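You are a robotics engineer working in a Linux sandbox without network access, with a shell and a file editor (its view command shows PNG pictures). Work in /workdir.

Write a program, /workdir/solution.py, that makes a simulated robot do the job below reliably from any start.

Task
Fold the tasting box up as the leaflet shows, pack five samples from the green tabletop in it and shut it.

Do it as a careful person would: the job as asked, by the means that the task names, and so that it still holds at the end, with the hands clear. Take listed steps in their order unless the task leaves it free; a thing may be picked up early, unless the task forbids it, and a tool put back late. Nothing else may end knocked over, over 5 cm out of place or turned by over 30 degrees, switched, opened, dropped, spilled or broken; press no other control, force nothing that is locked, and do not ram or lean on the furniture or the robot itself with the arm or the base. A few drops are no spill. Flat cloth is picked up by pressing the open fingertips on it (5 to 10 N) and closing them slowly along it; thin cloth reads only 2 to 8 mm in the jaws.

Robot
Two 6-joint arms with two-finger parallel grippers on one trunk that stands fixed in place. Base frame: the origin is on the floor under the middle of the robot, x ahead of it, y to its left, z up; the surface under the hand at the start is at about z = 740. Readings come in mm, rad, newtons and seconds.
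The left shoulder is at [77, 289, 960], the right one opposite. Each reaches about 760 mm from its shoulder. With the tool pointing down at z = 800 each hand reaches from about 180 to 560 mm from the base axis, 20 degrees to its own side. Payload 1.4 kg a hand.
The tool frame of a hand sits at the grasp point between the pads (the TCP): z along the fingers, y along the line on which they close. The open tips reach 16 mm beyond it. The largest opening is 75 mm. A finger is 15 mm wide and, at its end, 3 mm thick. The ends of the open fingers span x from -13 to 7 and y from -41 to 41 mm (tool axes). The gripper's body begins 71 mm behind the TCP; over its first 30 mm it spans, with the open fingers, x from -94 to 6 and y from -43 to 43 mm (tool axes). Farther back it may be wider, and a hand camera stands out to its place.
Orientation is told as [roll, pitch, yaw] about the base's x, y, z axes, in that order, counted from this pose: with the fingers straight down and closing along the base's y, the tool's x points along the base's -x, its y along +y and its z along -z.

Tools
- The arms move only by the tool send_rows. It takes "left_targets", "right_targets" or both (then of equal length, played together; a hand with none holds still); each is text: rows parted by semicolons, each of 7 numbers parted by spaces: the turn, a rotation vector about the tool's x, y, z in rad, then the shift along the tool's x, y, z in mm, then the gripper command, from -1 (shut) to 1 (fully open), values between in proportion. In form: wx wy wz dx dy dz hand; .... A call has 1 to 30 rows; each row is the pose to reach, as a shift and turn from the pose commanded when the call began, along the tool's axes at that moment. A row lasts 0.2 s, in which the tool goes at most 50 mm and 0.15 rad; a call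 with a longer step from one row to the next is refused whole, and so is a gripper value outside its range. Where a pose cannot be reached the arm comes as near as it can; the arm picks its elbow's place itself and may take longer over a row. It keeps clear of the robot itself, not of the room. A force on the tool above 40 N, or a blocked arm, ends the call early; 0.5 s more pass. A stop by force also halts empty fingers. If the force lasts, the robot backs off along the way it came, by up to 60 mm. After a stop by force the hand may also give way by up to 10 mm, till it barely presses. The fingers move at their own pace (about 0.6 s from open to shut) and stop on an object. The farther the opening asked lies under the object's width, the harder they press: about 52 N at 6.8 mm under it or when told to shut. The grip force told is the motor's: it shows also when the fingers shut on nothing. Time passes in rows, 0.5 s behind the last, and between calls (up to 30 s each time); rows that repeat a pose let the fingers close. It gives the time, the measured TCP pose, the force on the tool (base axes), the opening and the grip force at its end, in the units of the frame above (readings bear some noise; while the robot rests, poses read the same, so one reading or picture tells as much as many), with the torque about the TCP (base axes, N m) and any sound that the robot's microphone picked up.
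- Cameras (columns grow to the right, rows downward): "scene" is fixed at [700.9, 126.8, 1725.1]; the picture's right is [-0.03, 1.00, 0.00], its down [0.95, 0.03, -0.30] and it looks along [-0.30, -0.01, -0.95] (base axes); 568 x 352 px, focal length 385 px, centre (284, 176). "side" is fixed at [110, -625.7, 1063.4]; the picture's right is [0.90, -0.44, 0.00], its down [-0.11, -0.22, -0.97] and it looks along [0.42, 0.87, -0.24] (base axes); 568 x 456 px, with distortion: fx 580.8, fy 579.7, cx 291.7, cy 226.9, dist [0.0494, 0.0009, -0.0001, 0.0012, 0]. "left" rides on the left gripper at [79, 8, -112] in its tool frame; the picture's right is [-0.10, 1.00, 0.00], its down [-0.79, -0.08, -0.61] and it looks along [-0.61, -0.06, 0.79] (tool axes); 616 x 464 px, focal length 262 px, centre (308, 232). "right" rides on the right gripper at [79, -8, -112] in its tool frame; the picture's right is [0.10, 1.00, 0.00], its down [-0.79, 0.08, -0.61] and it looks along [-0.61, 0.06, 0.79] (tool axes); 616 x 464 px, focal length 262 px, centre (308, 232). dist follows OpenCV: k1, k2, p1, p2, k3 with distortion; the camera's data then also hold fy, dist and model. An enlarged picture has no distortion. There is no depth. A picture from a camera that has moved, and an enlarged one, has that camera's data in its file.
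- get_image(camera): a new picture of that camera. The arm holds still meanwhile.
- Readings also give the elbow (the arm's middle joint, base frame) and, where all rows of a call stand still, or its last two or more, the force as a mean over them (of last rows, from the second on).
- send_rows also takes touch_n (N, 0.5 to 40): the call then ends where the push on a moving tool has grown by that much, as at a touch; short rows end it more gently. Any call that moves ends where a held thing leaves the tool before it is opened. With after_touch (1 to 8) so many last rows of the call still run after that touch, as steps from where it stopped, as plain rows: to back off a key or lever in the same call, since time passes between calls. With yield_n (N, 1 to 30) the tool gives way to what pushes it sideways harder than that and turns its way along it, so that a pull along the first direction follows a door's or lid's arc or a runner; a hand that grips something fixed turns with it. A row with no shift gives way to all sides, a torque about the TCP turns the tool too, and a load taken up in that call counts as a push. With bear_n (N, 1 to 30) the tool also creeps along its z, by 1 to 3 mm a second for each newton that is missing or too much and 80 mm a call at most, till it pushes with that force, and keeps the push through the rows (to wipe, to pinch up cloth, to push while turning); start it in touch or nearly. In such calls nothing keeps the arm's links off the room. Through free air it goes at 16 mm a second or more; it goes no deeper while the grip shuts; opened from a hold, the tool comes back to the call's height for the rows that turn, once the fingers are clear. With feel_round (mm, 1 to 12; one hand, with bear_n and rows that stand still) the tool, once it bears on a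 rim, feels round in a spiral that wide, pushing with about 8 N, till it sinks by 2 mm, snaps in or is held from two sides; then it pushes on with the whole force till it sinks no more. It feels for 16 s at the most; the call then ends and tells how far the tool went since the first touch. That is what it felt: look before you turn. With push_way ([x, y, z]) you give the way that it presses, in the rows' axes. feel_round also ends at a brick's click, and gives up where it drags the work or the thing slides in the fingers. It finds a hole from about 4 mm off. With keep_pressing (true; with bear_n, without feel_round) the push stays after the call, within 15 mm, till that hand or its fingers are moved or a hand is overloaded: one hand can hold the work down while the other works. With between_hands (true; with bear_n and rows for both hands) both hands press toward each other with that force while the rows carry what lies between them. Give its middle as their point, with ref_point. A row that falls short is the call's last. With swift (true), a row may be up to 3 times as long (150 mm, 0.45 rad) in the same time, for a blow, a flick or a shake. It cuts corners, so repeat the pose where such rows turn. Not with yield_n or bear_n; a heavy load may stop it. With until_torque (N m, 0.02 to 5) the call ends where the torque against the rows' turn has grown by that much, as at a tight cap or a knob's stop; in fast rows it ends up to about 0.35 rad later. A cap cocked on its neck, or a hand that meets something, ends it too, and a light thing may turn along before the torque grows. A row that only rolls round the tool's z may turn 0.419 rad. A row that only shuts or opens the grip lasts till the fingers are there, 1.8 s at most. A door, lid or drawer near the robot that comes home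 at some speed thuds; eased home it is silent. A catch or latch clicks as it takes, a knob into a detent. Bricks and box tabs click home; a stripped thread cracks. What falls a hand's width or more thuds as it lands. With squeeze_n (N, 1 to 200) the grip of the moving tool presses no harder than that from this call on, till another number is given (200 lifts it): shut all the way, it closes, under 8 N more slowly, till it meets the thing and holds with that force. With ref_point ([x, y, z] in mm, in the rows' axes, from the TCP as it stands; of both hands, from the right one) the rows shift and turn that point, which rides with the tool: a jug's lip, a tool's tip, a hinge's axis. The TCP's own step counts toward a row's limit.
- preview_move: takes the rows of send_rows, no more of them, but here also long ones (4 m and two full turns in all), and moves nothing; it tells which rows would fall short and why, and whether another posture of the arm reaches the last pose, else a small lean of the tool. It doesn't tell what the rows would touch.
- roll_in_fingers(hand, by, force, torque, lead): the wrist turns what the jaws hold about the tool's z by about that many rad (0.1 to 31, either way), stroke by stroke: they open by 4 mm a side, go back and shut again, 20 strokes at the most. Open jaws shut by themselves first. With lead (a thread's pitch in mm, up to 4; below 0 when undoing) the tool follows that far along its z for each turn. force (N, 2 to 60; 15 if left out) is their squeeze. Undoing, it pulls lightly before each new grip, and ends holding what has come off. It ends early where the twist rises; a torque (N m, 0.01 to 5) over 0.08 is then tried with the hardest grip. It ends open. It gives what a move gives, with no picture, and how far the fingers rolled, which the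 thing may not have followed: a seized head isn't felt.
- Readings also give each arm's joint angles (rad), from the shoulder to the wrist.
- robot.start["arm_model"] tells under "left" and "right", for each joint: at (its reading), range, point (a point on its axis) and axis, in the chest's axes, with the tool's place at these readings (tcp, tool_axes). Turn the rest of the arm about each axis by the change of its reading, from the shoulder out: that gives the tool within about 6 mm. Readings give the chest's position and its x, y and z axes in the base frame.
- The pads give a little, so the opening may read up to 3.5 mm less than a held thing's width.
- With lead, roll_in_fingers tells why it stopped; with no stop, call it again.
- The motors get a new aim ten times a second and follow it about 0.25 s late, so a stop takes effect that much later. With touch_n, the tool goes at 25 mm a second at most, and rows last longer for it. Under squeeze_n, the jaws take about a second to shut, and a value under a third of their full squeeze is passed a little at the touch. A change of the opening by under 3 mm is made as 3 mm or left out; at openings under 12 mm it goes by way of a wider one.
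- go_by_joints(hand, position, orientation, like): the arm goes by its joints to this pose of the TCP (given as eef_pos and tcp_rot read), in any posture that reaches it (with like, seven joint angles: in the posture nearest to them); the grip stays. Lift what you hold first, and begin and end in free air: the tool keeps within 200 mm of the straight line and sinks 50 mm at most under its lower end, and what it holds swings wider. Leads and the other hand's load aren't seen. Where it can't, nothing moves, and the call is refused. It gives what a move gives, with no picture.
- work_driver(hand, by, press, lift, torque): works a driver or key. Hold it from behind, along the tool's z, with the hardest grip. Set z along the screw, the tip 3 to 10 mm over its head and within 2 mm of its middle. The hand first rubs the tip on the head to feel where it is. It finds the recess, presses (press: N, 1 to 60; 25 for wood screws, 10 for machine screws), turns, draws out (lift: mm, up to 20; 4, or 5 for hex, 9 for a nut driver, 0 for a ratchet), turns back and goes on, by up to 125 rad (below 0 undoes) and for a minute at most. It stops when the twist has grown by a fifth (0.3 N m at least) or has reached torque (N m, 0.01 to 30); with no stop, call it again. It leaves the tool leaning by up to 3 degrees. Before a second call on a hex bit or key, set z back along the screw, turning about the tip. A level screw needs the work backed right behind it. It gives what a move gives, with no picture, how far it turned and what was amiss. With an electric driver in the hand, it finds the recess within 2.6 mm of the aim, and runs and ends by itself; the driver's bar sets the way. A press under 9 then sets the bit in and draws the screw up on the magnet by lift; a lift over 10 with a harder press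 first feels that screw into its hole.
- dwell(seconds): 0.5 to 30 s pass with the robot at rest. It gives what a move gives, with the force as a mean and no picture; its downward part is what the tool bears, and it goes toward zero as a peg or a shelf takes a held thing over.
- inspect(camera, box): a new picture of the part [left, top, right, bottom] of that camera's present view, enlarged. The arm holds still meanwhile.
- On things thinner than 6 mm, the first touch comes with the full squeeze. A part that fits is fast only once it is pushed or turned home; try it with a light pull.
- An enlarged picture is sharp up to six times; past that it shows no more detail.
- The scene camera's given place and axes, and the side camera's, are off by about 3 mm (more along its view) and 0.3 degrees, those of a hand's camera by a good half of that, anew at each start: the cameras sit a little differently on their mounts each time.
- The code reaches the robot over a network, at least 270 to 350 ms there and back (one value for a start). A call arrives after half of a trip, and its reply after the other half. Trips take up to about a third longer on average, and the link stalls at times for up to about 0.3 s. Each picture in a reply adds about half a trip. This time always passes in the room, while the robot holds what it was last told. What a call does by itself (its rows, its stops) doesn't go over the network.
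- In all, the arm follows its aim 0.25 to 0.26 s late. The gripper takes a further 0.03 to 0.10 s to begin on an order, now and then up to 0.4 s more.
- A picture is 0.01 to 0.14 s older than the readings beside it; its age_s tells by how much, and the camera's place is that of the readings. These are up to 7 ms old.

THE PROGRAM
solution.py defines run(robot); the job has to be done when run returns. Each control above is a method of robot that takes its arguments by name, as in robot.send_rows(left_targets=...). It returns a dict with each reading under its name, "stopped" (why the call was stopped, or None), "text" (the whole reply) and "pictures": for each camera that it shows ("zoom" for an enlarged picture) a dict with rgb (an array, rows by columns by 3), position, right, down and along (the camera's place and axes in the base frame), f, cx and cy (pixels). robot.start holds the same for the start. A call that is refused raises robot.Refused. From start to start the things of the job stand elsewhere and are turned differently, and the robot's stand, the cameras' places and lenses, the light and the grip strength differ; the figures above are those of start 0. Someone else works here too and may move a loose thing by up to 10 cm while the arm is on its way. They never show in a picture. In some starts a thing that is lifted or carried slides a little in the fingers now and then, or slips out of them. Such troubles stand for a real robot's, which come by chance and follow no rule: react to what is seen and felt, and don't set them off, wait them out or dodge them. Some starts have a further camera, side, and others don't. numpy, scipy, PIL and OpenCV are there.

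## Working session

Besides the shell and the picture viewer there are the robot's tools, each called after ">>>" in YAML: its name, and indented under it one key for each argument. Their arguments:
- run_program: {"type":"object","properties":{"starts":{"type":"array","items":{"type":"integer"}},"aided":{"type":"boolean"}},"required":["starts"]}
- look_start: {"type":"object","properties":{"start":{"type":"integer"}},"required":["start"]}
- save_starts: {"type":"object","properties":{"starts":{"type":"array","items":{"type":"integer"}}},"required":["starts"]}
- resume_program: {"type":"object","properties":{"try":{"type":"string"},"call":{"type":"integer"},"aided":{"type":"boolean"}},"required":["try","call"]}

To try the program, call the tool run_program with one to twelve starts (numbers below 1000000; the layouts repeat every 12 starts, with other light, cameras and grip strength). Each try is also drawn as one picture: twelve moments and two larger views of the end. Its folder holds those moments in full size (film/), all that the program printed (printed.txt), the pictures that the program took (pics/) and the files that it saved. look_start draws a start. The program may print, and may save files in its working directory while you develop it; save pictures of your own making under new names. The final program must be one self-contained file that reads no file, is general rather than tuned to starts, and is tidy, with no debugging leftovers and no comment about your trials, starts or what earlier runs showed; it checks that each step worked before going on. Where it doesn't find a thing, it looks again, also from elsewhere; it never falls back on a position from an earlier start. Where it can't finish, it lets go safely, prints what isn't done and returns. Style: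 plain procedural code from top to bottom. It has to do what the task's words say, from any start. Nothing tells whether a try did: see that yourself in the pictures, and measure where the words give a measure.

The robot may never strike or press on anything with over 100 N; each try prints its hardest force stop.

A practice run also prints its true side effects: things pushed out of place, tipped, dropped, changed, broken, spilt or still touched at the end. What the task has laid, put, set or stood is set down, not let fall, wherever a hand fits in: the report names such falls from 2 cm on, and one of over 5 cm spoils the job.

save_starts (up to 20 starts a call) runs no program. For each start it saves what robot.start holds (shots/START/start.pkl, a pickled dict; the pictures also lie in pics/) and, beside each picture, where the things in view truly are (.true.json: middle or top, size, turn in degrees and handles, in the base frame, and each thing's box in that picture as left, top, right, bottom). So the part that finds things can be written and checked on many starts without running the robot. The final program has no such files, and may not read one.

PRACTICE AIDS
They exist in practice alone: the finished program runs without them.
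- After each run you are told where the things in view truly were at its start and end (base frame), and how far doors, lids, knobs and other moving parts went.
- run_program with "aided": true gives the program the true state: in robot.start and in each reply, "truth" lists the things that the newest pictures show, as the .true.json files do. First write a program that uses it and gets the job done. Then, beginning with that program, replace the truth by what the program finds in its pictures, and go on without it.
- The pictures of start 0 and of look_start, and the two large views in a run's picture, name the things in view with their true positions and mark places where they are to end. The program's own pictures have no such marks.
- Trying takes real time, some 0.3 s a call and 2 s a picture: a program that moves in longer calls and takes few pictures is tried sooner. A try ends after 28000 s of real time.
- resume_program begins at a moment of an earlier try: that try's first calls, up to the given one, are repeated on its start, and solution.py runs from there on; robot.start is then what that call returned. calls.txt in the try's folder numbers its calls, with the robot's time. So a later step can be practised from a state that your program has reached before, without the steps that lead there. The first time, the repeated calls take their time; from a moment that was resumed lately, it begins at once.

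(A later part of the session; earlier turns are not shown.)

```bash
cd /workdir; cat dev/final/e_look.py dev/final/b_box.py; cat dev/z_dev.py
```

```text
# ---------------------------------------------------------------- looking

def limb(a, b, radius):
    ball = np.vstack([np.eye(3), -np.eye(3), block(*[(-0.58, 0.58)] * 3)]) * radius
    return np.vstack([a + ball, b + ball])


def robot_parts(hand, own_camera=False):
    """The convex parts of this hand and arm where they are now."""
    parts = [apply(here(hand), part) for part in hand_parts(opening(hand))]
    if own_camera:
        return parts[:-1]
    joints = chain(hand, joints_now(hand)[0])[1]
    return parts + [limb(a, b, 48) for a, b in zip(joints[1:4], joints[2:5])]


def take(camera, around=None):
    """A view from that camera without the robot in it, enlarged around these points if any are given."""
    for hand, arm in S.arm.items():
        wait(hand, 2 * bool(arm.rows))
    play()
    if around is None:
        S.reply = {**S.reply, **S.robot.get_image(camera=camera)}
        picture = S.reply['pictures'][camera]
    else:
        size, pixels = np.array(S.lens[camera].size), project(S.lens[camera], around)
        half = size / 2 * np.clip((np.ptp(pixels, axis=0) / size).max(), 1 / 5, 1)
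        middle = np.clip((pixels.min(0) + pixels.max(0)) / 2, half, size - half)
        part = [int(x) for x in (*(middle - half), *(middle + half))]
        S.reply = {**S.reply, **S.robot.inspect(camera=camera, box=part)}
        picture = S.reply['pictures']['zoom']
    view = make_view(picture, S.lens[camera].cast)
    view.camera = hand_camera(camera, *joints_now(camera)) if camera in SIGN else S.lens[camera].camera
    blank_out(view, [part for hand in SIGN for part in robot_parts(hand, hand == camera)], 7)
    return view


def note_lenses(pictures):
    S.lens = {}
    for camera in ('scene', L, R):
        picture = pictures[camera]
        S.lens[camera] = SimpleNamespace(cast=colour_cast(picture['rgb']), camera=camera_pose(picture), f=picture['f'],
                                         centre=np.array([picture['cx'], picture['cy']]), size=picture['rgb'].shape[1::-1])


def hand_camera(hand, q, drag=0, errors=None):
    e = S.arm[hand].errors if errors is None else errors
    return true_tool(hand, q, drag, e) @ S.arm[hand].mount @ from_vector(np.r_[e[24:27] / 1000, e[27:30]])


def surroundings(shape, thing, margin):
    points = placed(shape, thing, shape.rim[::4])
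    return np.vstack([points + offset for offset in margin * np.array([X, Y, -X, -Y])])


def borne_out(views, shape, thing, least, against=0.22):
    good, bad = agreement(views, shape, thing)
    return good >= least and bad < against * good


def find_blank():
    """The flat blank's place, as the scene camera shows it. Its size there puts the camera's height right."""
    for out in (0, 70, -40):
        for hand in SIGN:
            park(hand, out=out)
        S.overview = take('scene')
        for degrees in (45, 180):
            box = search([S.overview], BOX, dict(dict.fromkeys(CREASES, 0.0), x=430, y=90, yaw=0, tip=0), 260, degrees)
            box = refine([S.overview], BOX, box, dict(x=20, y=20, z=15, yaw=6), (8, 5, 3, 3))[0]
            if borne_out([S.overview], BOX, box, 120):
                view = take('scene', surroundings(BOX, box, 25))
                box = refine([view], BOX, box, dict(x=8, y=8, z=15, yaw=2), (8, 4, 3))[0]
                S.overview.camera = S.lens['scene'].camera = shift(0, 0, -box.pop('z')) @ view.camera
                return box
    raise Stuck('the blank was not found')


def fit_box(views, box, unsure):
    """The box as it fits these views best, near this guess; the creases in `unsure` may have any angle."""
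    free = [name for name in CREASES + ['tip'] if (box[name] > 1 or name in S.doubt) and name not in S.locked]
    spread = dict(dict.fromkeys(free, 4), x=12, y=12, yaw=5)
    box = refine(views, BOX, box, spread, (16, 10, 6))[0]
    for name in unsure:
        angles = scan(views, box, name)
        box.update(angles)
        spread.update(dict.fromkeys(angles, 8))
    return refine(views, BOX, box, spread, (8, 5, 3))[0]


def look(*hands, unsure=()):
    """Finds the box anew, by the scene camera and these hands' cameras. Tells how far it has moved."""
    views = [take(hand) for hand in hands]
    for attempt in range(3):
        if attempt == 2:
            let_go()
            for hand in SIGN:
                park(hand)
            views = []
        views.append(take('scene', surroundings(BOX, S.box, 130 if attempt else 30)))
        for mm, degrees in ((0, 0), (130, 40), (260, 90))[:attempt + 1]:
            box = fit_box(views, search(views, BOX, S.box, mm, degrees) if mm else S.box, unsure)
            if borne_out(views, BOX, box, 60) or borne_out(views[-1:], BOX, box, 120, 0.06):
                moved, S.box = distance(box, S.box), box
                return moved
    raise Stuck('the box was lost from sight')


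# ---------------------------------------------------------------- the table and what lies on it

MAP = np.stack(np.meshgrid(np.arange(150, 850, 2.0), np.arange(-520, 560, 2.0), indexing='ij'), -1)


def from_above(view, image, z):
    """An image of the view as a map of the plane at this height over the table."""
    pixels = project(view, np.dstack([MAP, np.full(MAP.shape[:2], TABLE + z)])).astype(np.float32)
    return cv2.remap(image.astype(np.float32), pixels[..., 0], pixels[..., 1], cv2.INTER_LINEAR)


def large_parts(mask, width, area):
    labels = ndimage.label(ndimage.binary_opening(mask, np.ones((3, 3)), width // 4))[0]
    return (np.bincount(labels.ravel())[labels] * 4 > area) & (labels > 0)


def survey(view):
    """Notes the tabletop's outline, and the large things on it that are to be kept clear of."""
    green = large_parts(from_above(view, view.green, 0) > 0.5, 8, 6000)
    corners = cv2.boxPoints(cv2.minAreaRect(MAP[green].astype(np.float32)))
    cut = [a + (b - a) * 85 / np.linalg.norm(b - a) for k in (1, -1) for a, b in zip(corners, np.roll(corners, k, 0))]
    S.table = cv2.convexHull(np.vstack([MAP[green], cut]).astype(np.float32))
    cells = np.argwhere(green)[:, ::-1]
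    hull = cv2.convexHull(np.vstack([cells, cells + (0, 75)]).astype(np.int32))
    inside = cv2.fillConvexPoly(np.zeros(green.shape, np.uint8), hull, 1) > 0
    other = view.clear * (1 - view.green) * (ndimage.binary_dilation(silhouette(view, BOX, S.box, 1), iterations=3) == 0)
    S.covered = large_parts(inside & (from_above(view, other, 0) > 0.5), 44, 9000)
    S.fixtures = MAP[S.covered & ~ndimage.binary_erosion(S.covered)]
    ground = from_above(view, view.green + silhouette(view, BOX, S.box, 1), 6) > 0.5
    S.open_table = ndimage.binary_erosion(ndimage.binary_closing(ground, np.ones((3, 3)), 10), iterations=2) & inside


def within_table(point):
    """How far inside the tabletop's outline this point lies."""
    return cv2.pointPolygonTest(S.table, (float(point[0]), float(point[1])), True)


def over_table(u, v, box=None):
    return within_table(apply(frame_of(box or S.box), (u, v, 0)))


def spot_samples(view):
    """The samples that this view shows on the green tabletop."""
    ground = from_above(view, view.green, 14)
    other = from_above(view, view.clear, 14) - ground
    a, b = np.meshgrid(*[np.arange(-60, 61, 2.0)] * 2, indexing='ij')
    yaws, scores = np.arange(-90, 90, 10), []
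    for yaw in np.radians(yaws):
        u, v = np.abs(a * np.cos(yaw) + b * np.sin(yaw)), np.abs(b * np.cos(yaw) - a * np.sin(yaw))
        core, ring = (u < 10) & (v < 30), (u < 26) & (v < 58) & ((u > 19) | (v > 50))
        inside, around = (cv2.filter2D(image, -1, part / part.sum(), borderType=cv2.BORDER_CONSTANT)
                          for image, part in ((other, core), (ground, ring)))
        scores.append((inside + around) * (inside > 0.55) * (around > 0.76))
    best, found = np.max(scores, 0) * ~ndimage.binary_dilation(S.covered, iterations=5), []
    while best.max() > 0:
        i, j = np.unravel_index(best.argmax(), best.shape)
        bodies = [dict(x=MAP[i, j, 0], y=MAP[i, j, 1], yaw=yaws[np.argmax(scores, 0)[i, j]] + turn) for turn in (0, 180)]
        fits = [refine([view], SAMPLE, {**body, **dict(zip('xy', apply(frame_of(body), (0, -toward_cap, 0))))},
                       dict(x=10, y=10, yaw=10), (6, 4, 3))[0] for body in bodies for toward_cap in (2, 10)]
        sample = max(fits, key=lambda fit: np.subtract(*agreement([view], SAMPLE, fit)))
        local = apply(inv(frame_of(sample)), np.dstack([MAP, 0 * best]))
        best[(np.abs(local[..., 0]) < 22) & (np.abs(local[..., 1]) < 60)] = best[i, j] = 0
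        if within_table(MAP[i, j]) > 0 and borne_out([view], SAMPLE, sample, 10):
            found.append(sample)
    return found


def without_box(view):
    """The view with the box taken for tabletop."""
    box = ndimage.distance_transform_edt(silhouette(view, BOX, S.box, 1) == 0) < 6
    green = view.green + box * view.card
    return SimpleNamespace(**{**vars(view), 'green': green, 'clear': np.where(box, green, view.clear)})


def find_samples(count):
    """Looks for that many samples on the tabletop: by the scene camera and, if one is missing, by the right hand's too."""
    S.samples, views = [], []
    for spot in (None, (330, -200), (430, -120), (400, -330), (360, -40)):
        if spot:
            travel(R, tool((*spot, 230), 0, (-30, 0), frame=shift(0, 0, TABLE)), 230)
        for view in [take('scene', block((200, 760), (-380, 80), [TABLE]))] + ([take(R)] if spot else []):
            views.append(without_box(view))
            for sample in spot_samples(views[-1]):
                if all(distance(sample, other) > 23 for other in S.samples):
                    S.samples.append(sample)
        if len(S.samples) >= count:
            break
    if spot:
        park(R)
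    return views


def room_around(box, height=60):
    """The least distance from the box's parts under this height to the samples and the other things on the table."""
    points = placed(BOX, box, BOX.rim[::5])
    things = np.vstack([S.fixtures] + [placed(SAMPLE, sample, SAMPLE.rim)[:, :2] for sample in S.samples] + [(0, 0)])
    return cKDTree(things).query(points[points[:, 2] < TABLE + height, :2])[0].min()


# ---------------------------------------------------------------- calibration

def sighting_poses(hand, count):
    """Poses of unlike postures from which this hand's camera sees much of the flat blank's outline."""
    random, lens = np.random.default_rng(0), S.lens[hand]
    outline = placed(BOX, S.box, outline_points(S.overview, BOX, S.box)[0])
    poses, joints = [], []
    while len(poses) < 12 * count:
        x, y, z, yaw, lean_x, lean_y = random.uniform((220, -100, 75, -130, -45, -45), (560, 380, 200, 130, 45, 45))
        T = tool((x, y, z), yaw, (lean_x, lean_y), frame=shift(0, 0, TABLE))
        hull = apply(T, CORNERS)
        if hull[:, 0].max() > S.box['x'] + 150 or hull[:, 2].min() < TABLE + 55 or room_behind(T) < 35:
            continue
        q, margin = solve_joints(hand, T)
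        pixels = project(SimpleNamespace(camera=T @ S.arm[hand].mount, f=lens.f, centre=lens.centre), outline)
        seen = ((pixels > 20) & (pixels < np.array(lens.size) * (0.97, 0.52))).all(1)
        if margin > 0.12 and seen.mean() > 0.35 and np.hypot(x - 280, y + 480 * SIGN[hand]) > 330:
            poses.append(T)
            joints.append(q)
    apart = np.linalg.norm((np.array(joints)[:, None] - joints) * (2, 1.5, 1.5, 1, 1.5, 0.7), axis=2)
    chosen = [int(np.argmin(apart.sum(1)))]
    while len(chosen) < count:
        chosen.append(int(apart[chosen].min(0).argmax()))
    for k in range(1, count):
        chosen[k:] = sorted(chosen[k:], key=lambda i: apart[chosen[k - 1], i])
    return [poses[i] for i in chosen]


def fit_errors(hand, sightings):
    """The arm's errors that best explain where its camera was found to be; also each sighting's misfit."""
    def misfits(scaled):
        errors, rows = USUAL_ERRORS + scaled * ERROR_SPREAD, []
        for q, drag, camera, weight in sightings:
            T = inv(frame_of(S.box)) @ hand_camera(hand, q, drag, errors) @ inv(camera) @ frame_of(S.box)
            rows.append(weight @ np.r_[T[:3, 3], np.degrees(turn_vector(T))])
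        return np.array(rows)

    fit = least_squares(lambda x: np.r_[np.arcsinh(misfits(x).ravel() / 2) * 2, x],
                        (S.arm[hand].errors - USUAL_ERRORS) / ERROR_SPREAD, max_nfev=6)
    return USUAL_ERRORS + fit.x * ERROR_SPREAD, np.linalg.norm(misfits(fit.x), axis=1)


def calibrate(hand):
    """Learns the arm's errors from looks at the flat blank. Tells whether they fit together."""
    arm, sightings, misfit = S.arm[hand], [], None
    for T in sighting_poses(hand, 14):
        try:
            travel(hand, T, 75)
            wait(hand, 1)
            view = take(hand)
        except Halted:
            continue
        q, drag = joints_now(hand)
        box = search([view], BOX, S.box, 40, 9) if len(sightings) < 4 else S.box
        box, spread = refine([view], BOX, box, dict(x=25, y=25, z=20, tilt=4, roll=4, yaw=5), (24, 16, 10, 6, 4, 3))
        if borne_out([view], BOX, box, 60):
            axes = np.eye(6)
            axes[:3, :3] = frame_of(S.box)[:3, :3].T
            spread = axes @ spread @ axes.T + np.diag([0.4, 0.4, 0.4, 0.1, 0.1, 0.1]) ** 2
            sightings.append((q, drag, frame_of(S.box) @ inv(frame_of(box)) @ view.camera,
                              np.linalg.cholesky(np.linalg.inv(spread)).T))
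            arm.errors, misfit = fit_errors(hand, sightings)
            arm.aim = true_tool(hand, arm.joints)
    park(hand, 120)
    return len(sightings) >= 8 and np.median(misfit) < 4
# ---------------------------------------------------------------- the box and the samples

CARD = 3.0
NEAR, FAR = -1, 1
END = {NEAR: 'near', FAR: 'far'}
SIDE_U, SIDE_HEIGHT, EAR_V, WALL_V, LID_V, FLAP_V = 96.5, 51.0, 73.3, 76.5, 127.7, 270.2


def mirrored(points):
    return points + [(-u, v) for u, v in points[::-1]]


def make_panels():
    """name: (parent, a point of the crease, the crease's axis, outline), in the flat blank."""
    panels = {
        'floor': (None, None, None, mirrored([(96.5, -76.5), (96.5, 76.5)])),
        'front': ('floor', -WALL_V * Y, -X, mirrored([(96.5, -76.5), (97.6, -82), (97.6, -127.5)])),
        'top': ('front', -127.5 * Y, -X, mirrored([(93.6, -127.5), (93.6, -134.3)])),
        'inner': ('top', -134.3 * Y, -X, mirrored([(93.5, -134.3), (90.7, -182.5), (70.5, -182.5), (68.8, -185.4),
                                                   (37.2, -185.4), (35.5, -182.5)])),
        'back': ('floor', WALL_V * Y, X, mirrored([(96.3, 76.5), (96.3, 127.7)])),
        'lid': ('back', LID_V * Y, X, mirrored([(92.2, 127.7), (92.2, 270.2)])),
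        'flap': ('lid', FLAP_V * Y, X, mirrored([(86.8, 270.2), (75.3, 312.4)])),
    }
    side = np.array([(96.5, -73.3), (147.3, -73.3), (147.3, 73.3), (96.5, 73.3)])
    ear = np.array([(99.5, 73.3), (145.3, 73.3), (145.3, 112.5), (135.2, 131.8), (99.5, 131.8)])
    wing = np.array([(92.2, 134), (100.5, 135.5), (109, 141), (117.5, 151), (126, 164), (134.6, 180.7),
                     (134.6, 246.7), (92.2, 263)])
    for s, end in END.items():
        panels[end + ' side'] = ('floor', s * SIDE_U * X, -s * Y, side * (s, 1))
        panels[end + ' front ear'] = (end + ' side', -EAR_V * Y, -X, ear * (s, -1))
        panels[end + ' back ear'] = (end + ' side', EAR_V * Y, X, ear * (s, 1))
        panels[end + ' wing'] = ('lid', s * 92.2 * X, -s * Y, wing * (s, 1))
    return panels


PANELS = make_panels()
CREASES = list(PANELS)[1:]
PLACE = ('x', 'y', 'yaw')
FRONT_SHAPES = [dict(zip(('front', 'top', 'inner'), angles)) for angles in (
    (0, 0, 0), (14, 0, 0), (27, 0, 0), (40, 0, 0), (41, 28, 0), (41, 54, 0), (52, 50, 61), (90, 74, 105))]


def frame_of(thing):
    """The frame of a box or sample: a dict of x, y, yaw, and perhaps z, tilt, roll and a tip about the front edge."""
    turn = rot(Z, np.radians(thing['yaw'])) @ rot(X, np.radians(thing.get('tilt', 0)))
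    turn = turn @ rot(Y, np.radians(thing.get('roll', 0)))
    return pose(turn, (thing['x'], thing['y'], TABLE + thing.get('z', 0))) @ turn_about(-78 * Y, X, thing.get('tip', 0))


def distance(a, b):
    return np.hypot(a['x'] - b['x'], a['y'] - b['y'])


def panel_frames(box):
    """Each panel's frame; the box's dict also holds the creases' angles under the panels' names."""
    frames = {'floor': frame_of(box) @ shift(0, 0, CARD / 2)}
    for name, (parent, point, axis, _) in PANELS.items():
        if parent:
            frames[name] = frames[parent] @ turn_about(point, axis, box.get(name, 0))
    return frames


def make_shape(plates, frames, is_thing, is_ground):
    """A thing made of plates (part, outline, lowest z, highest z), with points on their edges and inside them."""
    layers, rim, inside = [], [], []
    names = list(dict.fromkeys(plate[0] for plate in plates))
    for name, outline, low, high in plates:
        part, outline = names.index(name), np.array(outline, float)
        following = np.roll(outline, -1, 0)
        edges = [(np.r_[a, z], np.r_[b, z]) for z in (low, high) for a, b in zip(outline, following)]
        layers += [(part, np.c_[outline, [z] * len(outline)]) for z in np.linspace(low, high, 2 + int(high - low) // 2)]
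        for a, b in edges:
            length = np.linalg.norm(b - a)
            count = int(length / 5)
            rim += [np.r_[part, a + (b - a) * (k + 0.5) / count, (b - a) / length] for k in range(count)]
        pitch = max(6.0, np.ptp(outline, axis=0).min() / 5)
        grid = [np.arange(a + pitch / 2, b, pitch) for a, b in zip(outline.min(0), outline.max(0))]
        inside += [(part, u, v, (low + high) / 2) for u in grid[0] for v in grid[1]
                   if cv2.pointPolygonTest(outline.astype(np.float32), (u, v), False) > 0]
    return SimpleNamespace(names=names, frames=frames, layers=layers, rim=np.array(rim), inside=np.array(inside),
                           is_thing=is_thing, is_ground=is_ground)


BOX = make_shape([(name, panel[3], -CARD / 2, CARD / 2) for name, panel in PANELS.items()], panel_frames,
                 lambda view: view.card, lambda view: view.green + view.wood)
# A sample, and what shows of it against card: its sides mirror the card, and its cap has the card's hue.
SAMPLE, FACE = (make_shape([('body', mirrored([(11.5, -19), (11.5, 41)]), low, 21), ('body', mirrored([(6, end), (6, -19)]), 6, 16)],
                           lambda sample: {'body': frame_of(sample)}, lambda view: view.clear - view.green,
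                           lambda view: view.green) for low, end in ((1, -42), (18, -27)))


def placed(shape, thing, rows):
    """Points of the shape, given as rows of (part, u, v, z), in the base frame."""
    frames = shape.frames(thing)
    T = np.array([frames[name] for name in shape.names])[rows[:, 0].astype(int)]
    return np.einsum('nij,nj->ni', T[:, :3, :3], rows[:, 1:4]) + T[:, :3, 3]
# ================================================================ DEV ONLY
import pickle, copy, time, glob, os, traceback
np.set_printoptions(precision=1, suppress=True, linewidth=200)
LOG, SNAP, VERB = [], [], []
def say(*a):
    VERB.append('%4.0f ' % S.reply['t'] + ' '.join(map(str, a)))
def fmt(b):
    return ' '.join('%s=%.0f' % (''.join(w[0] for w in k.split()) if ' ' in k else k, v) for k, v in b.items() if abs(v) > 0.5 or k in PLACE)
def state():
    return copy.deepcopy({k: v for k, v in vars(S).items() if k not in ('robot', 'reply', 'overview')})
class Spy:
    def __init__(s, robot): s.r, s.n, s.start, s.Refused = robot, 0, robot.start, robot.Refused
    def __getattr__(s, name):
        def call(**k):
            r = getattr(s.r, name)(**k); s.n += 1
            LOG.append(dict(n=s.n, call=name, r={a: b for a, b in r.items() if a not in ('pictures', 'text')},
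                            arm={h: (a.command.copy(), a.aim.copy(), a.slip.copy(), a.push.copy()) for h, a in S.arm.items()}))
            if r.get('pictures'): S.__dict__['_pic'] = list(r['pictures'].values())[0]
            extra = {a: r[a] for a in r if a not in s.start and 'mean' not in a and 'allow' not in a and 'so far' not in a and a not in ('truth', 'taken') and 'times;' not in a}
            if extra or r.get('stopped'): say('#%d' % s.n, name, 'STOP %s' % r['stopped'] if r.get('stopped') else '', extra)
            return r
        return call
def wrap(name, after=None, before=None):
    if name not in globals(): return
    f = globals()[name]
    def g(*a, **k):
        if before: before(*a, **k)
        r = f(*a, **k)
        if after: after(r, *a, **k)
        return r
    globals()[name] = g
def _took(v, camera, *a, **k):
    p = S.__dict__.pop('_pic')
    if not DRY: LOG[-1]['view'] = dict(cam=camera, png=cv2.imencode('.png', p['rgb'])[1], pic={a: b for a, b in p.items() if a != 'rgb'}, camera=v.camera, cast=S.lens[camera].cast,
                           clear=np.packbits(v.clear > 0), box=dict(getattr(S, 'box', {})))
    v.n = S.robot.n
wrap('take', _took)
def _fitted(r, hand, sightings):
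    LOG[-1]['sightings'] = (hand, list(sightings), r)
wrap('fit_errors', _fitted)
def _calibrated(r, hand):
    e = [x for x in LOG if 'sightings' in x][-1]['sightings']
    say('cal', hand, r, len(e[1]), e[2][1]); say('   ', e[2][0])
wrap('calibrate', _calibrated)
def _looked(r, *hands, **k):
    LOG[-1]['box'] = dict(S.box)
    say('#%d' % S.robot.n, 'look', *[h[0] for h in hands], 'moved %.0f:' % r, fmt(S.box), truth())
wrap('look', _looked)
def truth():
    t = S.reply.get('truth') or []
    s = ' '.join('%s=%.0f' % (''.join(w[0] for w in x['name'][12:].replace('left', 'near').replace('right', 'far').split()), x['now']) for x in t if abs(x.get('now', 0)) > 1)
    if 'pack' in STEP: s = str([(*[int(c) for c in x['centre']], int(x['yaw'])) for x in t if x['name'] == 'sample'])
    return '| TRUE %s %s' % ([(x['centre'], x['yaw'], x.get('tilt')) for x in t if x['name'] == 'tasting box'], s) if t else ''
def where(h):
    B = frame_of(S.box); a = apply(inv(B) @ here(h), TIP)
    return '%s%s e%s F%s w%.1f N%.0f' % (h[0], a.round().astype(int), (a - apply(inv(B) @ S.arm[h].aim, TIP)).round().astype(int), np.round(S.reply[h + '_wrist_force']).astype(int), opening(h), S.reply[h + '_grasp_force'])
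def _play(*a, **k):
    global _hands
    _hands = [h for h in SIGN if S.arm[h].rows]
def _played(r, *a, **k):
    import sys
    f = sys._getframe(2)
    while f.f_code.co_name in ('g', 'dwell', 'take', 'look'): f = f.f_back
    if _hands and hasattr(S, 'set') and f.f_code.co_name not in ('calibrate', 'find_blank'): say('  #%d' % S.robot.n, f.f_code.co_name, *[where(h) for h in _hands], truth())
wrap('play', _played, _play)
wrap('look_at_sample', lambda r, a: say('#%d' % S.robot.n, 'sample', fmt(a), truth()))
wrap('find_samples', lambda r, *a: say('samples', [[round(a[k]) for k in PLACE] for a in S.samples]))
wrap('find_blank', lambda r: say('blank', fmt(r)))
wrap('best_place', lambda r, *a: say('place', fmt(r), 'room %.0f' % room_around(r)))
wrap('survey', lambda r, v: say('table edge', S.table[:, 0, 0].min(), 'left', S.table[:, 0, 1].max()))
wrap('box_has_moved', lambda r: r and say('BOX HAS MOVED'))
wrap('spot_stray', lambda r, v: say('#%d' % S.robot.n, 'in tray', bool(r), [r and fmt(r)], truth()))
wrap('note_stray', lambda r, a: say('stray', 'to pick' if a in S.samples else 'ACCEPTED'))
wrap('drag_way', lambda r, a: say('drag way', r))
wrap('sweep', lambda r, *v: say('swept', v))
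_glide = glide
def glide(hand, T=None, *a, **k):
    try: return _glide(hand, T, *a, **k)
    except Halted:
        import sys
        f = sys._getframe(1); A = S.arm[hand].aim if T is None else T
        say('UNREACHABLE', hand, f.f_code.co_name, f.f_lineno, f.f_back.f_code.co_name, f.f_back.f_lineno, apply(A, TIP).round(), joints_for(hand, A)); raise
def dump():
    pickle.dump(dict(log=LOG, snap=SNAP), open('log.pkl', 'wb')); open('verb.txt', 'w').write('\n'.join(VERB) + '\n')
DRY = False
def checkpoint(tag):
    play(); SNAP.append(dict(tag=tag, n=S.robot.n, t=S.reply['t'], state=state())); say('==== #%d' % S.robot.n, tag)
def restore(robot):
    """in a resumed try: the state saved by an earlier try at this very moment"""
    key = (round(robot.start['t'], 1), robot.start['left_eef_pos'], robot.start['right_eef_pos'])
    for f in sorted(glob.glob('/workdir/runs/*/snaps.pkl'), reverse=True):
        for c in pickle.load(open(f, 'rb')):
            if abs(c['t'] - key[0]) < 4 and np.abs(np.subtract(c['at'], key[1:])).max() < 1.5:
                vars(S).update({'locked': {}, 'picked': None, **c['state']}); S.robot, S.reply = Spy(robot), robot.start; S.robot.n = c['n']
                print('restored', f.split('/')[-2], c['tag']); return c['tag']
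    raise Exception('no checkpoint at %s' % (key,))
FIRST, LAST, STEP = None, None, ''
def run(robot):
    global STEP
    t0 = time.time(); steps_ = [f.__name__ for _, f in STEPS]; times = []
    try:
        if robot.start['t'] > 1: k = steps_.index(restore(robot))
        else: begin(Spy(robot)); note_lenses(robot.start['pictures']); k = 0
        for STEP in steps_[k:]:
            if STEP != steps_[0]: checkpoint(STEP); SNAP[-1]['at'] = (S.reply['left_eef_pos'], S.reply['right_eef_pos']); times.append('%s#%d' % (''.join(w[0] for w in STEP.split('_')), S.robot.n))
            if STEP == LAST: break
            if STEP == 'raise_back_wall' and not S.locked: S.locked = {'front': 90, 'top': 83, 'inner': 97, **{name: 90 for s in END for name in (side(s), ear(s, -1))}}; S.box.update(S.locked)
            do(globals().get('dry_' + STEP) if DRY and 'dry_' + STEP in globals() else globals()[STEP])
        else: STEP = 'END'
        play(); print('reached', STEP, *times, 'wall %.0f' % (time.time() - t0))
    except Stuck as why:
        print('STUCK in', STEP, why, *times); say('STUCK', why); let_go()
    except Exception:
        print('CRASH in', STEP, *times, traceback.format_exc()[-700:])
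    finally:
        if not DRY: dump(); pickle.dump([c for c in SNAP if 'at' in c], open('snaps.pkl', 'wb'))
def dry_get_ready():
    S.box, S.set, S.doubt, S.locked, S.packed = find_blank(), {}, (), {}, []; survey(S.overview); find_samples(5)
```

```bash
cd /workdir; ls runs | grep 068; ls runs/068_start207 | head; grep -n "====\|look\|UNREACH\|STOP\|BOX HAS" runs/068_start207/verb.txt | tail -60 | cut -c1-200
```

```text
068_start200
068_start201
068_start202
068_start203
068_start204
068_start205
068_start206
068_start207
068_start208
068_start209
068_start210
068_start211
calls.txt
film
film.png
log.pkl
pics
printed.txt
snaps.pkl
solution.py
verb.txt
137: 550 #221 look l moved 6: ns=79 fs=84 x=430 y=192 yaw=0 
142: 563 #228 look l moved 1: ns=79 nfe=-1 fs=79 x=430 y=193 yaw=0 
146: 584 #235 look l moved 1: ns=80 nfe=80 nbe=1 fs=80 x=429 y=193 yaw=1 
150: 612 #242 look l moved 1: ns=81 nfe=80 nbe=80 fs=80 x=429 y=193 yaw=1 
157: 648 #251 look l moved 3: ns=82 nfe=80 nbe=82 fs=81 ffe=-1 fbe=80 x=432 y=195 yaw=1 
162: 670 #258 look l moved 2: ns=81 nfe=80 nbe=89 fs=84 ffe=80 fbe=84 x=434 y=195 yaw=-0 
163: 670 ==== #258 fold_front
165: 676 #261 look l moved 0: ns=80 nfe=82 nbe=88 fs=84 ffe=76 fbe=84 x=434 y=195 yaw=-0 
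168: 696 #267 look r moved 12: front=38 top=2 inner=2 ns=80 nfe=82 nbe=88 fs=82 ffe=76 fbe=84 x=459 y=200 yaw=3 
170: 701 #270 look r moved 11: front=36 top=1 inner=2 ns=83 nfe=82 nbe=88 fs=82 ffe=76 fbe=83 x=449 y=116 yaw=-1 
172: 711 #273 send_rows STOP stopped in row 8 (right hand): the held thing left the tool; the commanded pose is now the measured one {'stopped in row 8 (right hand)': 'the held thing left the tool; th
175: 720 #276 look moved 0: front=53 top=50 inner=61 ns=85 nfe=82 nbe=88 fs=78 ffe=75 fbe=83 x=449 y=116 yaw=-1 
177: 724 #280 look l moved 0: front=53 top=50 inner=60 ns=81 nfe=82 nbe=88 fs=79 ffe=75 fbe=83 x=449 y=116 yaw=-1 
181: 735 #286 look r moved 4: front=39 top=45 inner=56 ns=91 nfe=83 nbe=88 fs=85 ffe=75 fbe=81 x=447 y=95 yaw=-1 
193: 772 #300 look l r moved 3: front=90 top=83 inner=97 ns=90 nfe=90 nbe=88 fs=90 ffe=90 fbe=82 x=447 y=92 yaw=-1 
194: 772 ==== #300 raise_back_wall
199: 787 #306 look r moved 0: front=90 top=83 inner=97 back=-1 lid=1 ns=90 nfe=90 nbe=88 fs=90 ffe=90 fbe=81 x=447 y=92 yaw=-1 
204: 805   #311 look_at_tray r[-41 -78  15] e[ 1 -5  1] F[-14  -3   2] w8.5 N57 
205: 805 #312 look moved 3: front=90 top=83 inner=97 back=-3 lid=-1 ns=90 nfe=90 nbe=88 fs=90 ffe=90 fbe=81 x=438 y=120 yaw=55 tip=41 
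206: 809   #313 look_at_tray l[127 269 -11] e[-1  1 -1] F[0 1 3] w62.0 N0 r[-42 -76  14] e[ 0 -5  2] F[-14  -4   3] w8.5 N57 
207: 809 #315 look l moved 3: front=90 top=83 inner=97 back=-3 lid=2 ns=90 nfe=90 nbe=88 fs=90 ffe=90 fbe=81 x=439 y=117 yaw=55 tip=38 
211: 841   #322 look_at_tray l[206 333 195] e[ 0 -6  0] F[-4 -5 -3] w75.0 N0 r[-42 -73  14] e[ 0 -3  3] F[ 7  4 -2] w8.5 N57 
212: 841 #323 look moved 2: front=90 top=83 inner=97 back=41 lid=3 ns=90 nfe=90 nbe=88 fs=90 ffe=90 fbe=81 x=441 y=117 yaw=55 
213: 841 ==== #323 fold_wings_and_flap
214: 845   #324 look_at_tray r[-44 -73  13] e[-1 -4  2] F[-8 -4  3] w8.5 N58 
215: 845 #325 look moved 2: front=90 top=83 inner=97 back=41 lid=1 ns=90 nfe=90 nbe=88 fs=90 ffe=90 fbe=81 fw=1 x=439 y=118 yaw=54 tip=15 
216: 849   #326 look_at_tray l[127 220 129] e[-1  1  0] F[-1  1  2] w62.0 N0 r[-42 -75  14] e[-1 -4  3] F[-7 -4  4] w8.5 N57 
217: 849 #328 look l moved 4: front=90 top=83 inner=97 back=43 lid=1 ns=90 nfe=90 nbe=88 fs=90 ffe=90 fbe=82 fw=-2 x=441 y=115 yaw=54 tip=12 
221: 880   #334 look_at_tray l[202 343 194] e[ 1 -1 -1] F[-6 -4 -3] w74.9 N0 r[-39 -69  14] e[ 1 -2  4] F[ 6  5 -2] w8.5 N57 
222: 880 #335 look moved 4: front=90 top=83 inner=97 back=41 lid=1 ns=90 nfe=90 nbe=88 fs=90 ffe=90 fbe=81 fw=90 x=439 y=119 yaw=55 
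223: 884   #336 look_at_tray r[-45 -73  13] e[-1 -3  2] F[-10  -3   2] w8.5 N57 
224: 884 #337 look moved 1: front=90 top=83 inner=97 back=39 lid=1 ns=90 nfe=90 nbe=88 fs=90 ffe=90 fbe=81 fw=91 x=438 y=118 yaw=54 tip=30 
226: 893   #338 look_at_tray r[-41 -75  13] e[ 0 -4  2] F[-13  -4   2] w8.5 N57 
227: 893 #339 look moved 2: front=90 top=83 inner=97 back=38 lid=1 ns=90 nfe=90 nbe=87 nw=2 fs=90 ffe=90 fbe=81 fw=91 x=443 y=116 yaw=60 tip=31 
228: 903   #341 look_at_tray l[-127  210  142] e[-1 -1  1] F[ 3 -6  5] w61.9 N0 r[-43 -80  12] e[-1 -8  0] F[-13  -5   1] w8.5 N56 
229: 903 #343 look l moved 4: front=90 top=83 inner=97 back=40 lid=1 ns=90 nfe=90 nbe=87 fs=90 ffe=90 fbe=81 fw=91 x=446 y=115 yaw=60 tip=29 
233: 935   #349 look_at_tray l[235 324 195] e[-1  0  0] F[0 0 3] w74.6 N0 r[-41 -71  14] e[ 1 -1  3] F[ 8  5 -2] w8.5 N57 
234: 935 #350 look moved 2: front=90 top=83 inner=97 back=40 lid=1 ns=90 nfe=90 nbe=87 nw=85 fs=90 ffe=90 fbe=81 fw=92 x=445 y=116 yaw=61 
236: 943   #351 look_at_tray r[-41 -70  15] e[3 1 4] F[0 1 5] w8.5 N58 
237: 943 #352 look moved 3: front=90 top=83 inner=97 back=40 lid=1 flap=-7 ns=90 nfe=90 nbe=87 nw=91 fs=90 ffe=90 fbe=81 fw=92 x=422 y=81 yaw=0 
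238: 947   #353 look_at_tray l[ 39 267 156] e[-1  0 -2] F[1 0 3] w61.6 N0 r[-43 -71  15] e[3 1 4] F[-2  1  5] w8.5 N57 
239: 947 #355 look l moved 0: front=90 top=83 inner=97 back=41 lid=1 flap=-10 ns=90 nfe=90 nbe=87 nw=90 fs=90 ffe=90 fbe=81 fw=89 x=423 y=81 yaw=-0 
243: 968   #360 look_at_tray l[-144  401  194] e[ 0  2 -1] F[6 4 1] w75.0 N0 r[-42 -71  15] e[5 1 4] F[0 1 4] w8.5 N57 
244: 968 #361 look moved 1: front=90 top=83 inner=97 back=41 lid=1 flap=52 ns=90 nfe=90 nbe=87 nw=91 fs=90 ffe=90 fbe=81 fw=90 x=424 y=82 yaw=0 
246: 971 ==== #362 pack_samples
248: 976 #364 look moved 1: front=90 top=83 inner=97 back=39 lid=1 flap=54 ns=90 nfe=90 nbe=87 nw=92 fs=90 ffe=90 fbe=81 fw=91 x=425 y=82 yaw=0 
251: 983 #367 look moved 0: front=90 top=83 inner=97 back=39 lid=1 flap=54 ns=90 nfe=90 nbe=87 nw=91 fs=90 ffe=90 fbe=81 fw=91 x=424 y=82 yaw=0 
264:1011 #381 look moved 7: front=90 top=83 inner=97 back=38 lid=1 flap=54 ns=90 nfe=90 nbe=87 nw=92 fs=90 ffe=90 fbe=81 fw=92 x=425 y=74 yaw=0 
276:1036 #394 look moved 0: front=90 top=83 inner=97 back=38 lid=1 flap=54 ns=90 nfe=90 nbe=87 nw=91 fs=90 ffe=90 fbe=81 fw=93 x=425 y=74 yaw=0 
283:1050 BOX HAS MOVED
285:1053 #404 look moved 117: front=90 top=83 inner=97 back=38 lid=1 flap=52 ns=90 nfe=90 nbe=88 nw=91 fs=90 ffe=90 fbe=81 fw=93 x=403 y=190 yaw=-7 
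294:1073 #414 look moved 0: front=90 top=83 inner=97 back=38 lid=1 flap=52 ns=90 nfe=90 nbe=88 nw=92 fs=90 ffe=90 fbe=81 fw=94 x=403 y=189 yaw=-7 
308:1107   #428 look_at_sample r[ 350 -148   48] e[ 2 -4 -2] F[-11  -4   3] w0.0 N40 
325:1139 #445 look moved 0: front=90 top=83 inner=97 back=39 lid=1 flap=52 ns=90 nfe=90 nbe=88 nw=92 fs=90 ffe=90 fbe=81 fw=95 x=403 y=189 yaw=-7 
328:1146 #448 look moved 0: front=90 top=83 inner=97 back=39 lid=1 flap=51 ns=90 nfe=90 nbe=88 nw=92 fs=90 ffe=90 fbe=81 fw=96 x=403 y=189 yaw=-7 
341:1174 ==== #461 shut_lid
343:1176 #463 look moved 0: front=90 top=83 inner=97 back=38 lid=1 flap=52 ns=90 nfe=90 nbe=89 nw=93 fs=90 ffe=90 fbe=81 fw=96 x=403 y=189 yaw=-7 
345:1181 #466 look moved 0: front=90 top=83 inner=97 back=38 lid=1 flap=52 ns=90 nfe=90 nbe=89 nw=92 fs=90 ffe=90 fbe=81 fw=97 x=403 y=189 yaw=-7 
347:1186 #469 look moved 0: front=90 top=83 inner=97 back=39 lid=1 flap=52 ns=90 nfe=90 nbe=90 nw=93 fs=90 ffe=90 fbe=81 fw=98 x=403 y=189 yaw=-7 
349:1191 #472 look moved 0: front=90 top=83 inner=97 back=39 lid=1 flap=52 ns=90 nfe=90 nbe=90 nw=92 fs=90 ffe=90 fbe=81 fw=99 x=403 y=189 yaw=-7 
```

```bash
cd /workdir; sed -n 275,352p runs/068_start207/verb.txt | cut -c1-210; cat runs/068_start207/printed.txt
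```

```text
1036   #393 pack_one r[ 115 -152   63] e[ 6 -6 10] F[3 1 2] w53.2 N0 
1036 #394 look moved 0: front=90 top=83 inner=97 back=38 lid=1 flap=54 ns=90 nfe=90 nbe=87 nw=91 fs=90 ffe=90 fbe=81 fw=93 x=425 y=74 yaw=0 
1036 #395 sample x=538 y=-69 yaw=-5 
1039   #396 settle r[ 111 -151   33] e[ 1 -6 -3] F[0 0 2] w53.2 N0 
1040   #397 settle r[ 107 -138   34] e[-4  6 -2] F[-10  -4   1] w53.2 N0 
1042   #398 settle r[ 112 -146   35] e[ 1 -2 -1] F[-10  -4   0] w53.2 N0 
1047   #399 pack_one r[ 112 -146    9] e[ 2 -2  1] F[-2  1  3] w24.4 N22 
1050   #400 holds_sample r[-11  -8  69] e[ -7 -10 -10] F[ 8  7 -2] w24.4 N22 
1050 BOX HAS MOVED
1053   #402 put_in r[ 119 -150   89] e[ 8 -6  6] F[0 0 2] w24.4 N22 
1053 #404 look moved 117: front=90 top=83 inner=97 back=38 lid=1 flap=52 ns=90 nfe=90 nbe=88 nw=91 fs=90 ffe=90 fbe=81 fw=93 x=403 y=190 yaw=-7 
1058   #405 holds_sample r[-17  -2  63] e[-13  -4 -16] F[ -8 -13   0] w24.4 N22 
1060   #407 settle r[-15   5  34] e[-11   3  -6] F[0 4 2] w24.4 N22 
1062   #408 settle r[ 4 -6 34] e[ 8 -8 -6] F[ -7 -11   0] w24.4 N22 
1063   #409 settle r[-6  5 45] e[-2  3  5] F[ -6 -12   0] w24.4 N22 
1065   #410 settle r[-6  3 40] e[-2  1  0] F[ 6 11 -2] w24.4 N22 
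1067   #411 holds_sample r[-5  4 17] e[-1  2  5] F[0 1 3] w24.4 N22 
1070   #412 pack_one r[ 8  5 78] e[4 3 0] F[-2  0 -2] w31.1 N0 
1073   #413 pack_one r[ 228 -241   61] e[ 5 -9  3] F[1 1 2] w55.1 N0 
1073 #414 look moved 0: front=90 top=83 inner=97 back=38 lid=1 flap=52 ns=90 nfe=90 nbe=88 nw=92 fs=90 ffe=90 fbe=81 fw=94 x=403 y=189 yaw=-7 
1073 #415 sample x=598 y=-68 yaw=-19 
1076   #416 settle r[ 227 -240   39] e[ 4 -7 -1] F[2 1 2] w55.1 N0 
1078   #417 settle r[ 219 -226   39] e[-4  7 -1] F[0 0 2] w55.1 N0 
1079   #418 settle r[ 224 -234   39] e[ 0 -1 -1] F[-14  -5   1] w55.1 N0 
1084   #419 pack_one r[ 223 -234   10] e[ 0 -1 -2] F[-1  1  3] w26.9 N22 
1088   #420 holds_sample r[-37   7  99] e[-4  5 16] F[ -8 -13  -1] w26.0 N20 
1091   #422 settle r[-42   0  37] e[-9 -2 -7] F[-1 -1  1] w25.9 N23 
1092   #423 settle r[-24  -3  46] e[ 9 -5  2] F[ -7 -12   0] w25.9 N23 
1094   #424 settle r[-36   2  43] e[-3  0 -1] F[ -6 -12   0] w25.9 N23 
1095   #425 settle r[-36   4  45] e[-3  2  0] F[ -8 -14   0] w25.9 N22 
1097   #426 holds_sample r[-30   2  18] e[3 0 2] F[1 2 3] w25.9 N23 
1101   #427 pack_one r[-20   6  74] e[ 5  4 -4] F[-2 -1  0] w31.3 N0 
1101 drag way (180, array([-0.9, -0.4]))
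1107   #428 look_at_sample r[ 350 -148   48] e[ 2 -4 -2] F[-11  -4   3] w0.0 N40 
1107 #429 sample x=718 y=3 yaw=-2 
1109   #430 settle r[ 347 -147   37] e[ 1 -4 -1] F[-15  -6   5] w0.0 N41 
1112   #431 drag r[ 344 -148   17] e[-1 -6 -7] F[-12  -5   9] w0.0 N40 
1114   #432 drag r[ 331 -156   18] e[-1 -5 -6] F[0 0 2] w0.0 N41 
1116   #433 drag r[ 316 -164   18] e[-1 -5 -6] F[-1 -1  2] w0.0 N41 
1118   #434 drag r[ 302 -172   18] e[-2 -4 -6] F[5 1 2] w0.0 N41 
1120   #435 drag r[ 288 -180   18] e[-2 -4 -6] F[8 3 2] w0.0 N40 
1121   #436 drag r[ 273 -189   18] e[-3 -5 -6] F[11  5  2] w0.0 N40 
1123   #437 drag r[ 260 -197   18] e[-3 -5 -6] F[8 3 2] w0.0 N40 
1125   #438 drag r[ 246 -204   19] e[-3 -4 -5] F[10  4  1] w0.0 N40 
1127   #439 drag r[ 231 -213   19] e[-5 -5 -5] F[12  5  2] w0.0 N40 
1128   #440 drag r[ 218 -220   19] e[-5 -4 -5] F[-2  0  3] w0.0 N40 
1130   #441 drag r[ 203 -229   19] e[-6 -5 -5] F[11  4  2] w0.0 N41 
1132   #442 drag r[ 195 -233   18] e[-1 -1 -6] F[-1  0  5] w0.0 N40 
1135   #443 drag r[ 185 -241   63] e[ 3  0 -7] F[ 4  1 -2] w0.0 N40 
1139   #444 take_stock r[ -46 -683  195] e[-1 -4  0] F[ 6 -4  2] w74.9 N0 
1139 #445 look moved 0: front=90 top=83 inner=97 back=39 lid=1 flap=52 ns=90 nfe=90 nbe=88 nw=92 fs=90 ffe=90 fbe=81 fw=95 x=403 y=189 yaw=-7 
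1139 samples [[551, -72, 3]]
1146   #447 pack_one r[ 173 -241   51] e[-4  2 -2] F[-5 -1  2] w54.9 N0 
1146 #448 look moved 0: front=90 top=83 inner=97 back=39 lid=1 flap=51 ns=90 nfe=90 nbe=88 nw=92 fs=90 ffe=90 fbe=81 fw=96 x=403 y=189 yaw=-7 
1146 #449 sample x=552 y=-72 yaw=2 
1149   #450 settle r[ 174 -238   36] e[-3  5  0] F[0 1 2] w54.9 N0 
1150   #451 settle r[ 181 -249   36] e[ 3 -6 -1] F[-14  -4   0] w54.9 N0 
1152   #452 settle r[ 178 -242   36] e[0 1 0] F[-12  -5   0] w54.9 N0 
1157   #453 pack_one r[ 177 -242    7] e[-1  1 -1] F[-5 -2  3] w25.4 N22 
1161   #454 holds_sample r[-70   2  76] e[-8  0 -3] F[ -9 -13  -1] w24.7 N21 
1164   #456 settle r[-72   3  36] e[-10   1  -4] F[-1  0  3] w24.7 N21 
1166   #457 settle r[-54  -4  37] e[ 8 -6 -3] F[ -8 -13   0] w24.7 N21 
1167   #458 settle r[-64   3  43] e[-2  1  2] F[ -7 -14   0] w24.7 N21 
1168   #459 settle r[-63   3  42] e[-1  1  2] F[-2 -3  1] w24.7 N21 
1170   #460 holds_sample r[-62   5  18] e[0 3 5] F[1 1 4] w24.7 N21 
1174   #461 pack_one r[-47   8  77] e[ 7  6 -1] F[-2 -4 -1] w31.5 N0 
1174 ==== #461 shut_lid
1176   #462 let_go r[-56 -15 110] e[-2 -5 -8] F[5 9 0] w53.3 N0 
1176 #463 look moved 0: front=90 top=83 inner=97 back=38 lid=1 flap=52 ns=90 nfe=90 nbe=89 nw=93 fs=90 ffe=90 fbe=81 fw=96 x=403 y=189 yaw=-7 
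1181   #465 let_go r[-61 -26 159] e[ 3  7 11] F[ 7 11  2] w74.6 N0 
1181 #466 look moved 0: front=90 top=83 inner=97 back=38 lid=1 flap=52 ns=90 nfe=90 nbe=89 nw=92 fs=90 ffe=90 fbe=81 fw=97 x=403 y=189 yaw=-7 
1186   #468 let_go r[-69 -47 191] e[ 1  1 -7] F[-2 -1 -3] w74.5 N0 
1186 #469 look moved 0: front=90 top=83 inner=97 back=39 lid=1 flap=52 ns=90 nfe=90 nbe=90 nw=93 fs=90 ffe=90 fbe=81 fw=98 x=403 y=189 yaw=-7 
1191   #471 let_go r[-77 -64 238] e[ 1  2 10] F[-1  0 -4] w74.6 N0 
1191 #472 look moved 0: front=90 top=83 inner=97 back=39 lid=1 flap=52 ns=90 nfe=90 nbe=90 nw=92 fs=90 ffe=90 fbe=81 fw=99 x=403 y=189 yaw=-7 
1191 STUCK shutting the lid
raising the sides: stopped in row 6 (left hand): the force on the tool passed its limit at 40 N (the readings are from after the stop); the commanded pose is now the measured one; looking again
folding the front wall: stopped in row 8 (right hand): the held thing left the tool; the commanded pose is now the measured one; looking again
shutting the lid: the left hand cannot reach there; looking again
shutting the lid: the left hand cannot reach there; looking again
shutting the lid: the left hand cannot reach there; looking again
shutting the lid: the left hand cannot reach there; looking again
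STUCK in shut_lid shutting the lid rs#67 tei#214 ff#258 rbw#300 fwaf#323 ps#362 sl#461
```

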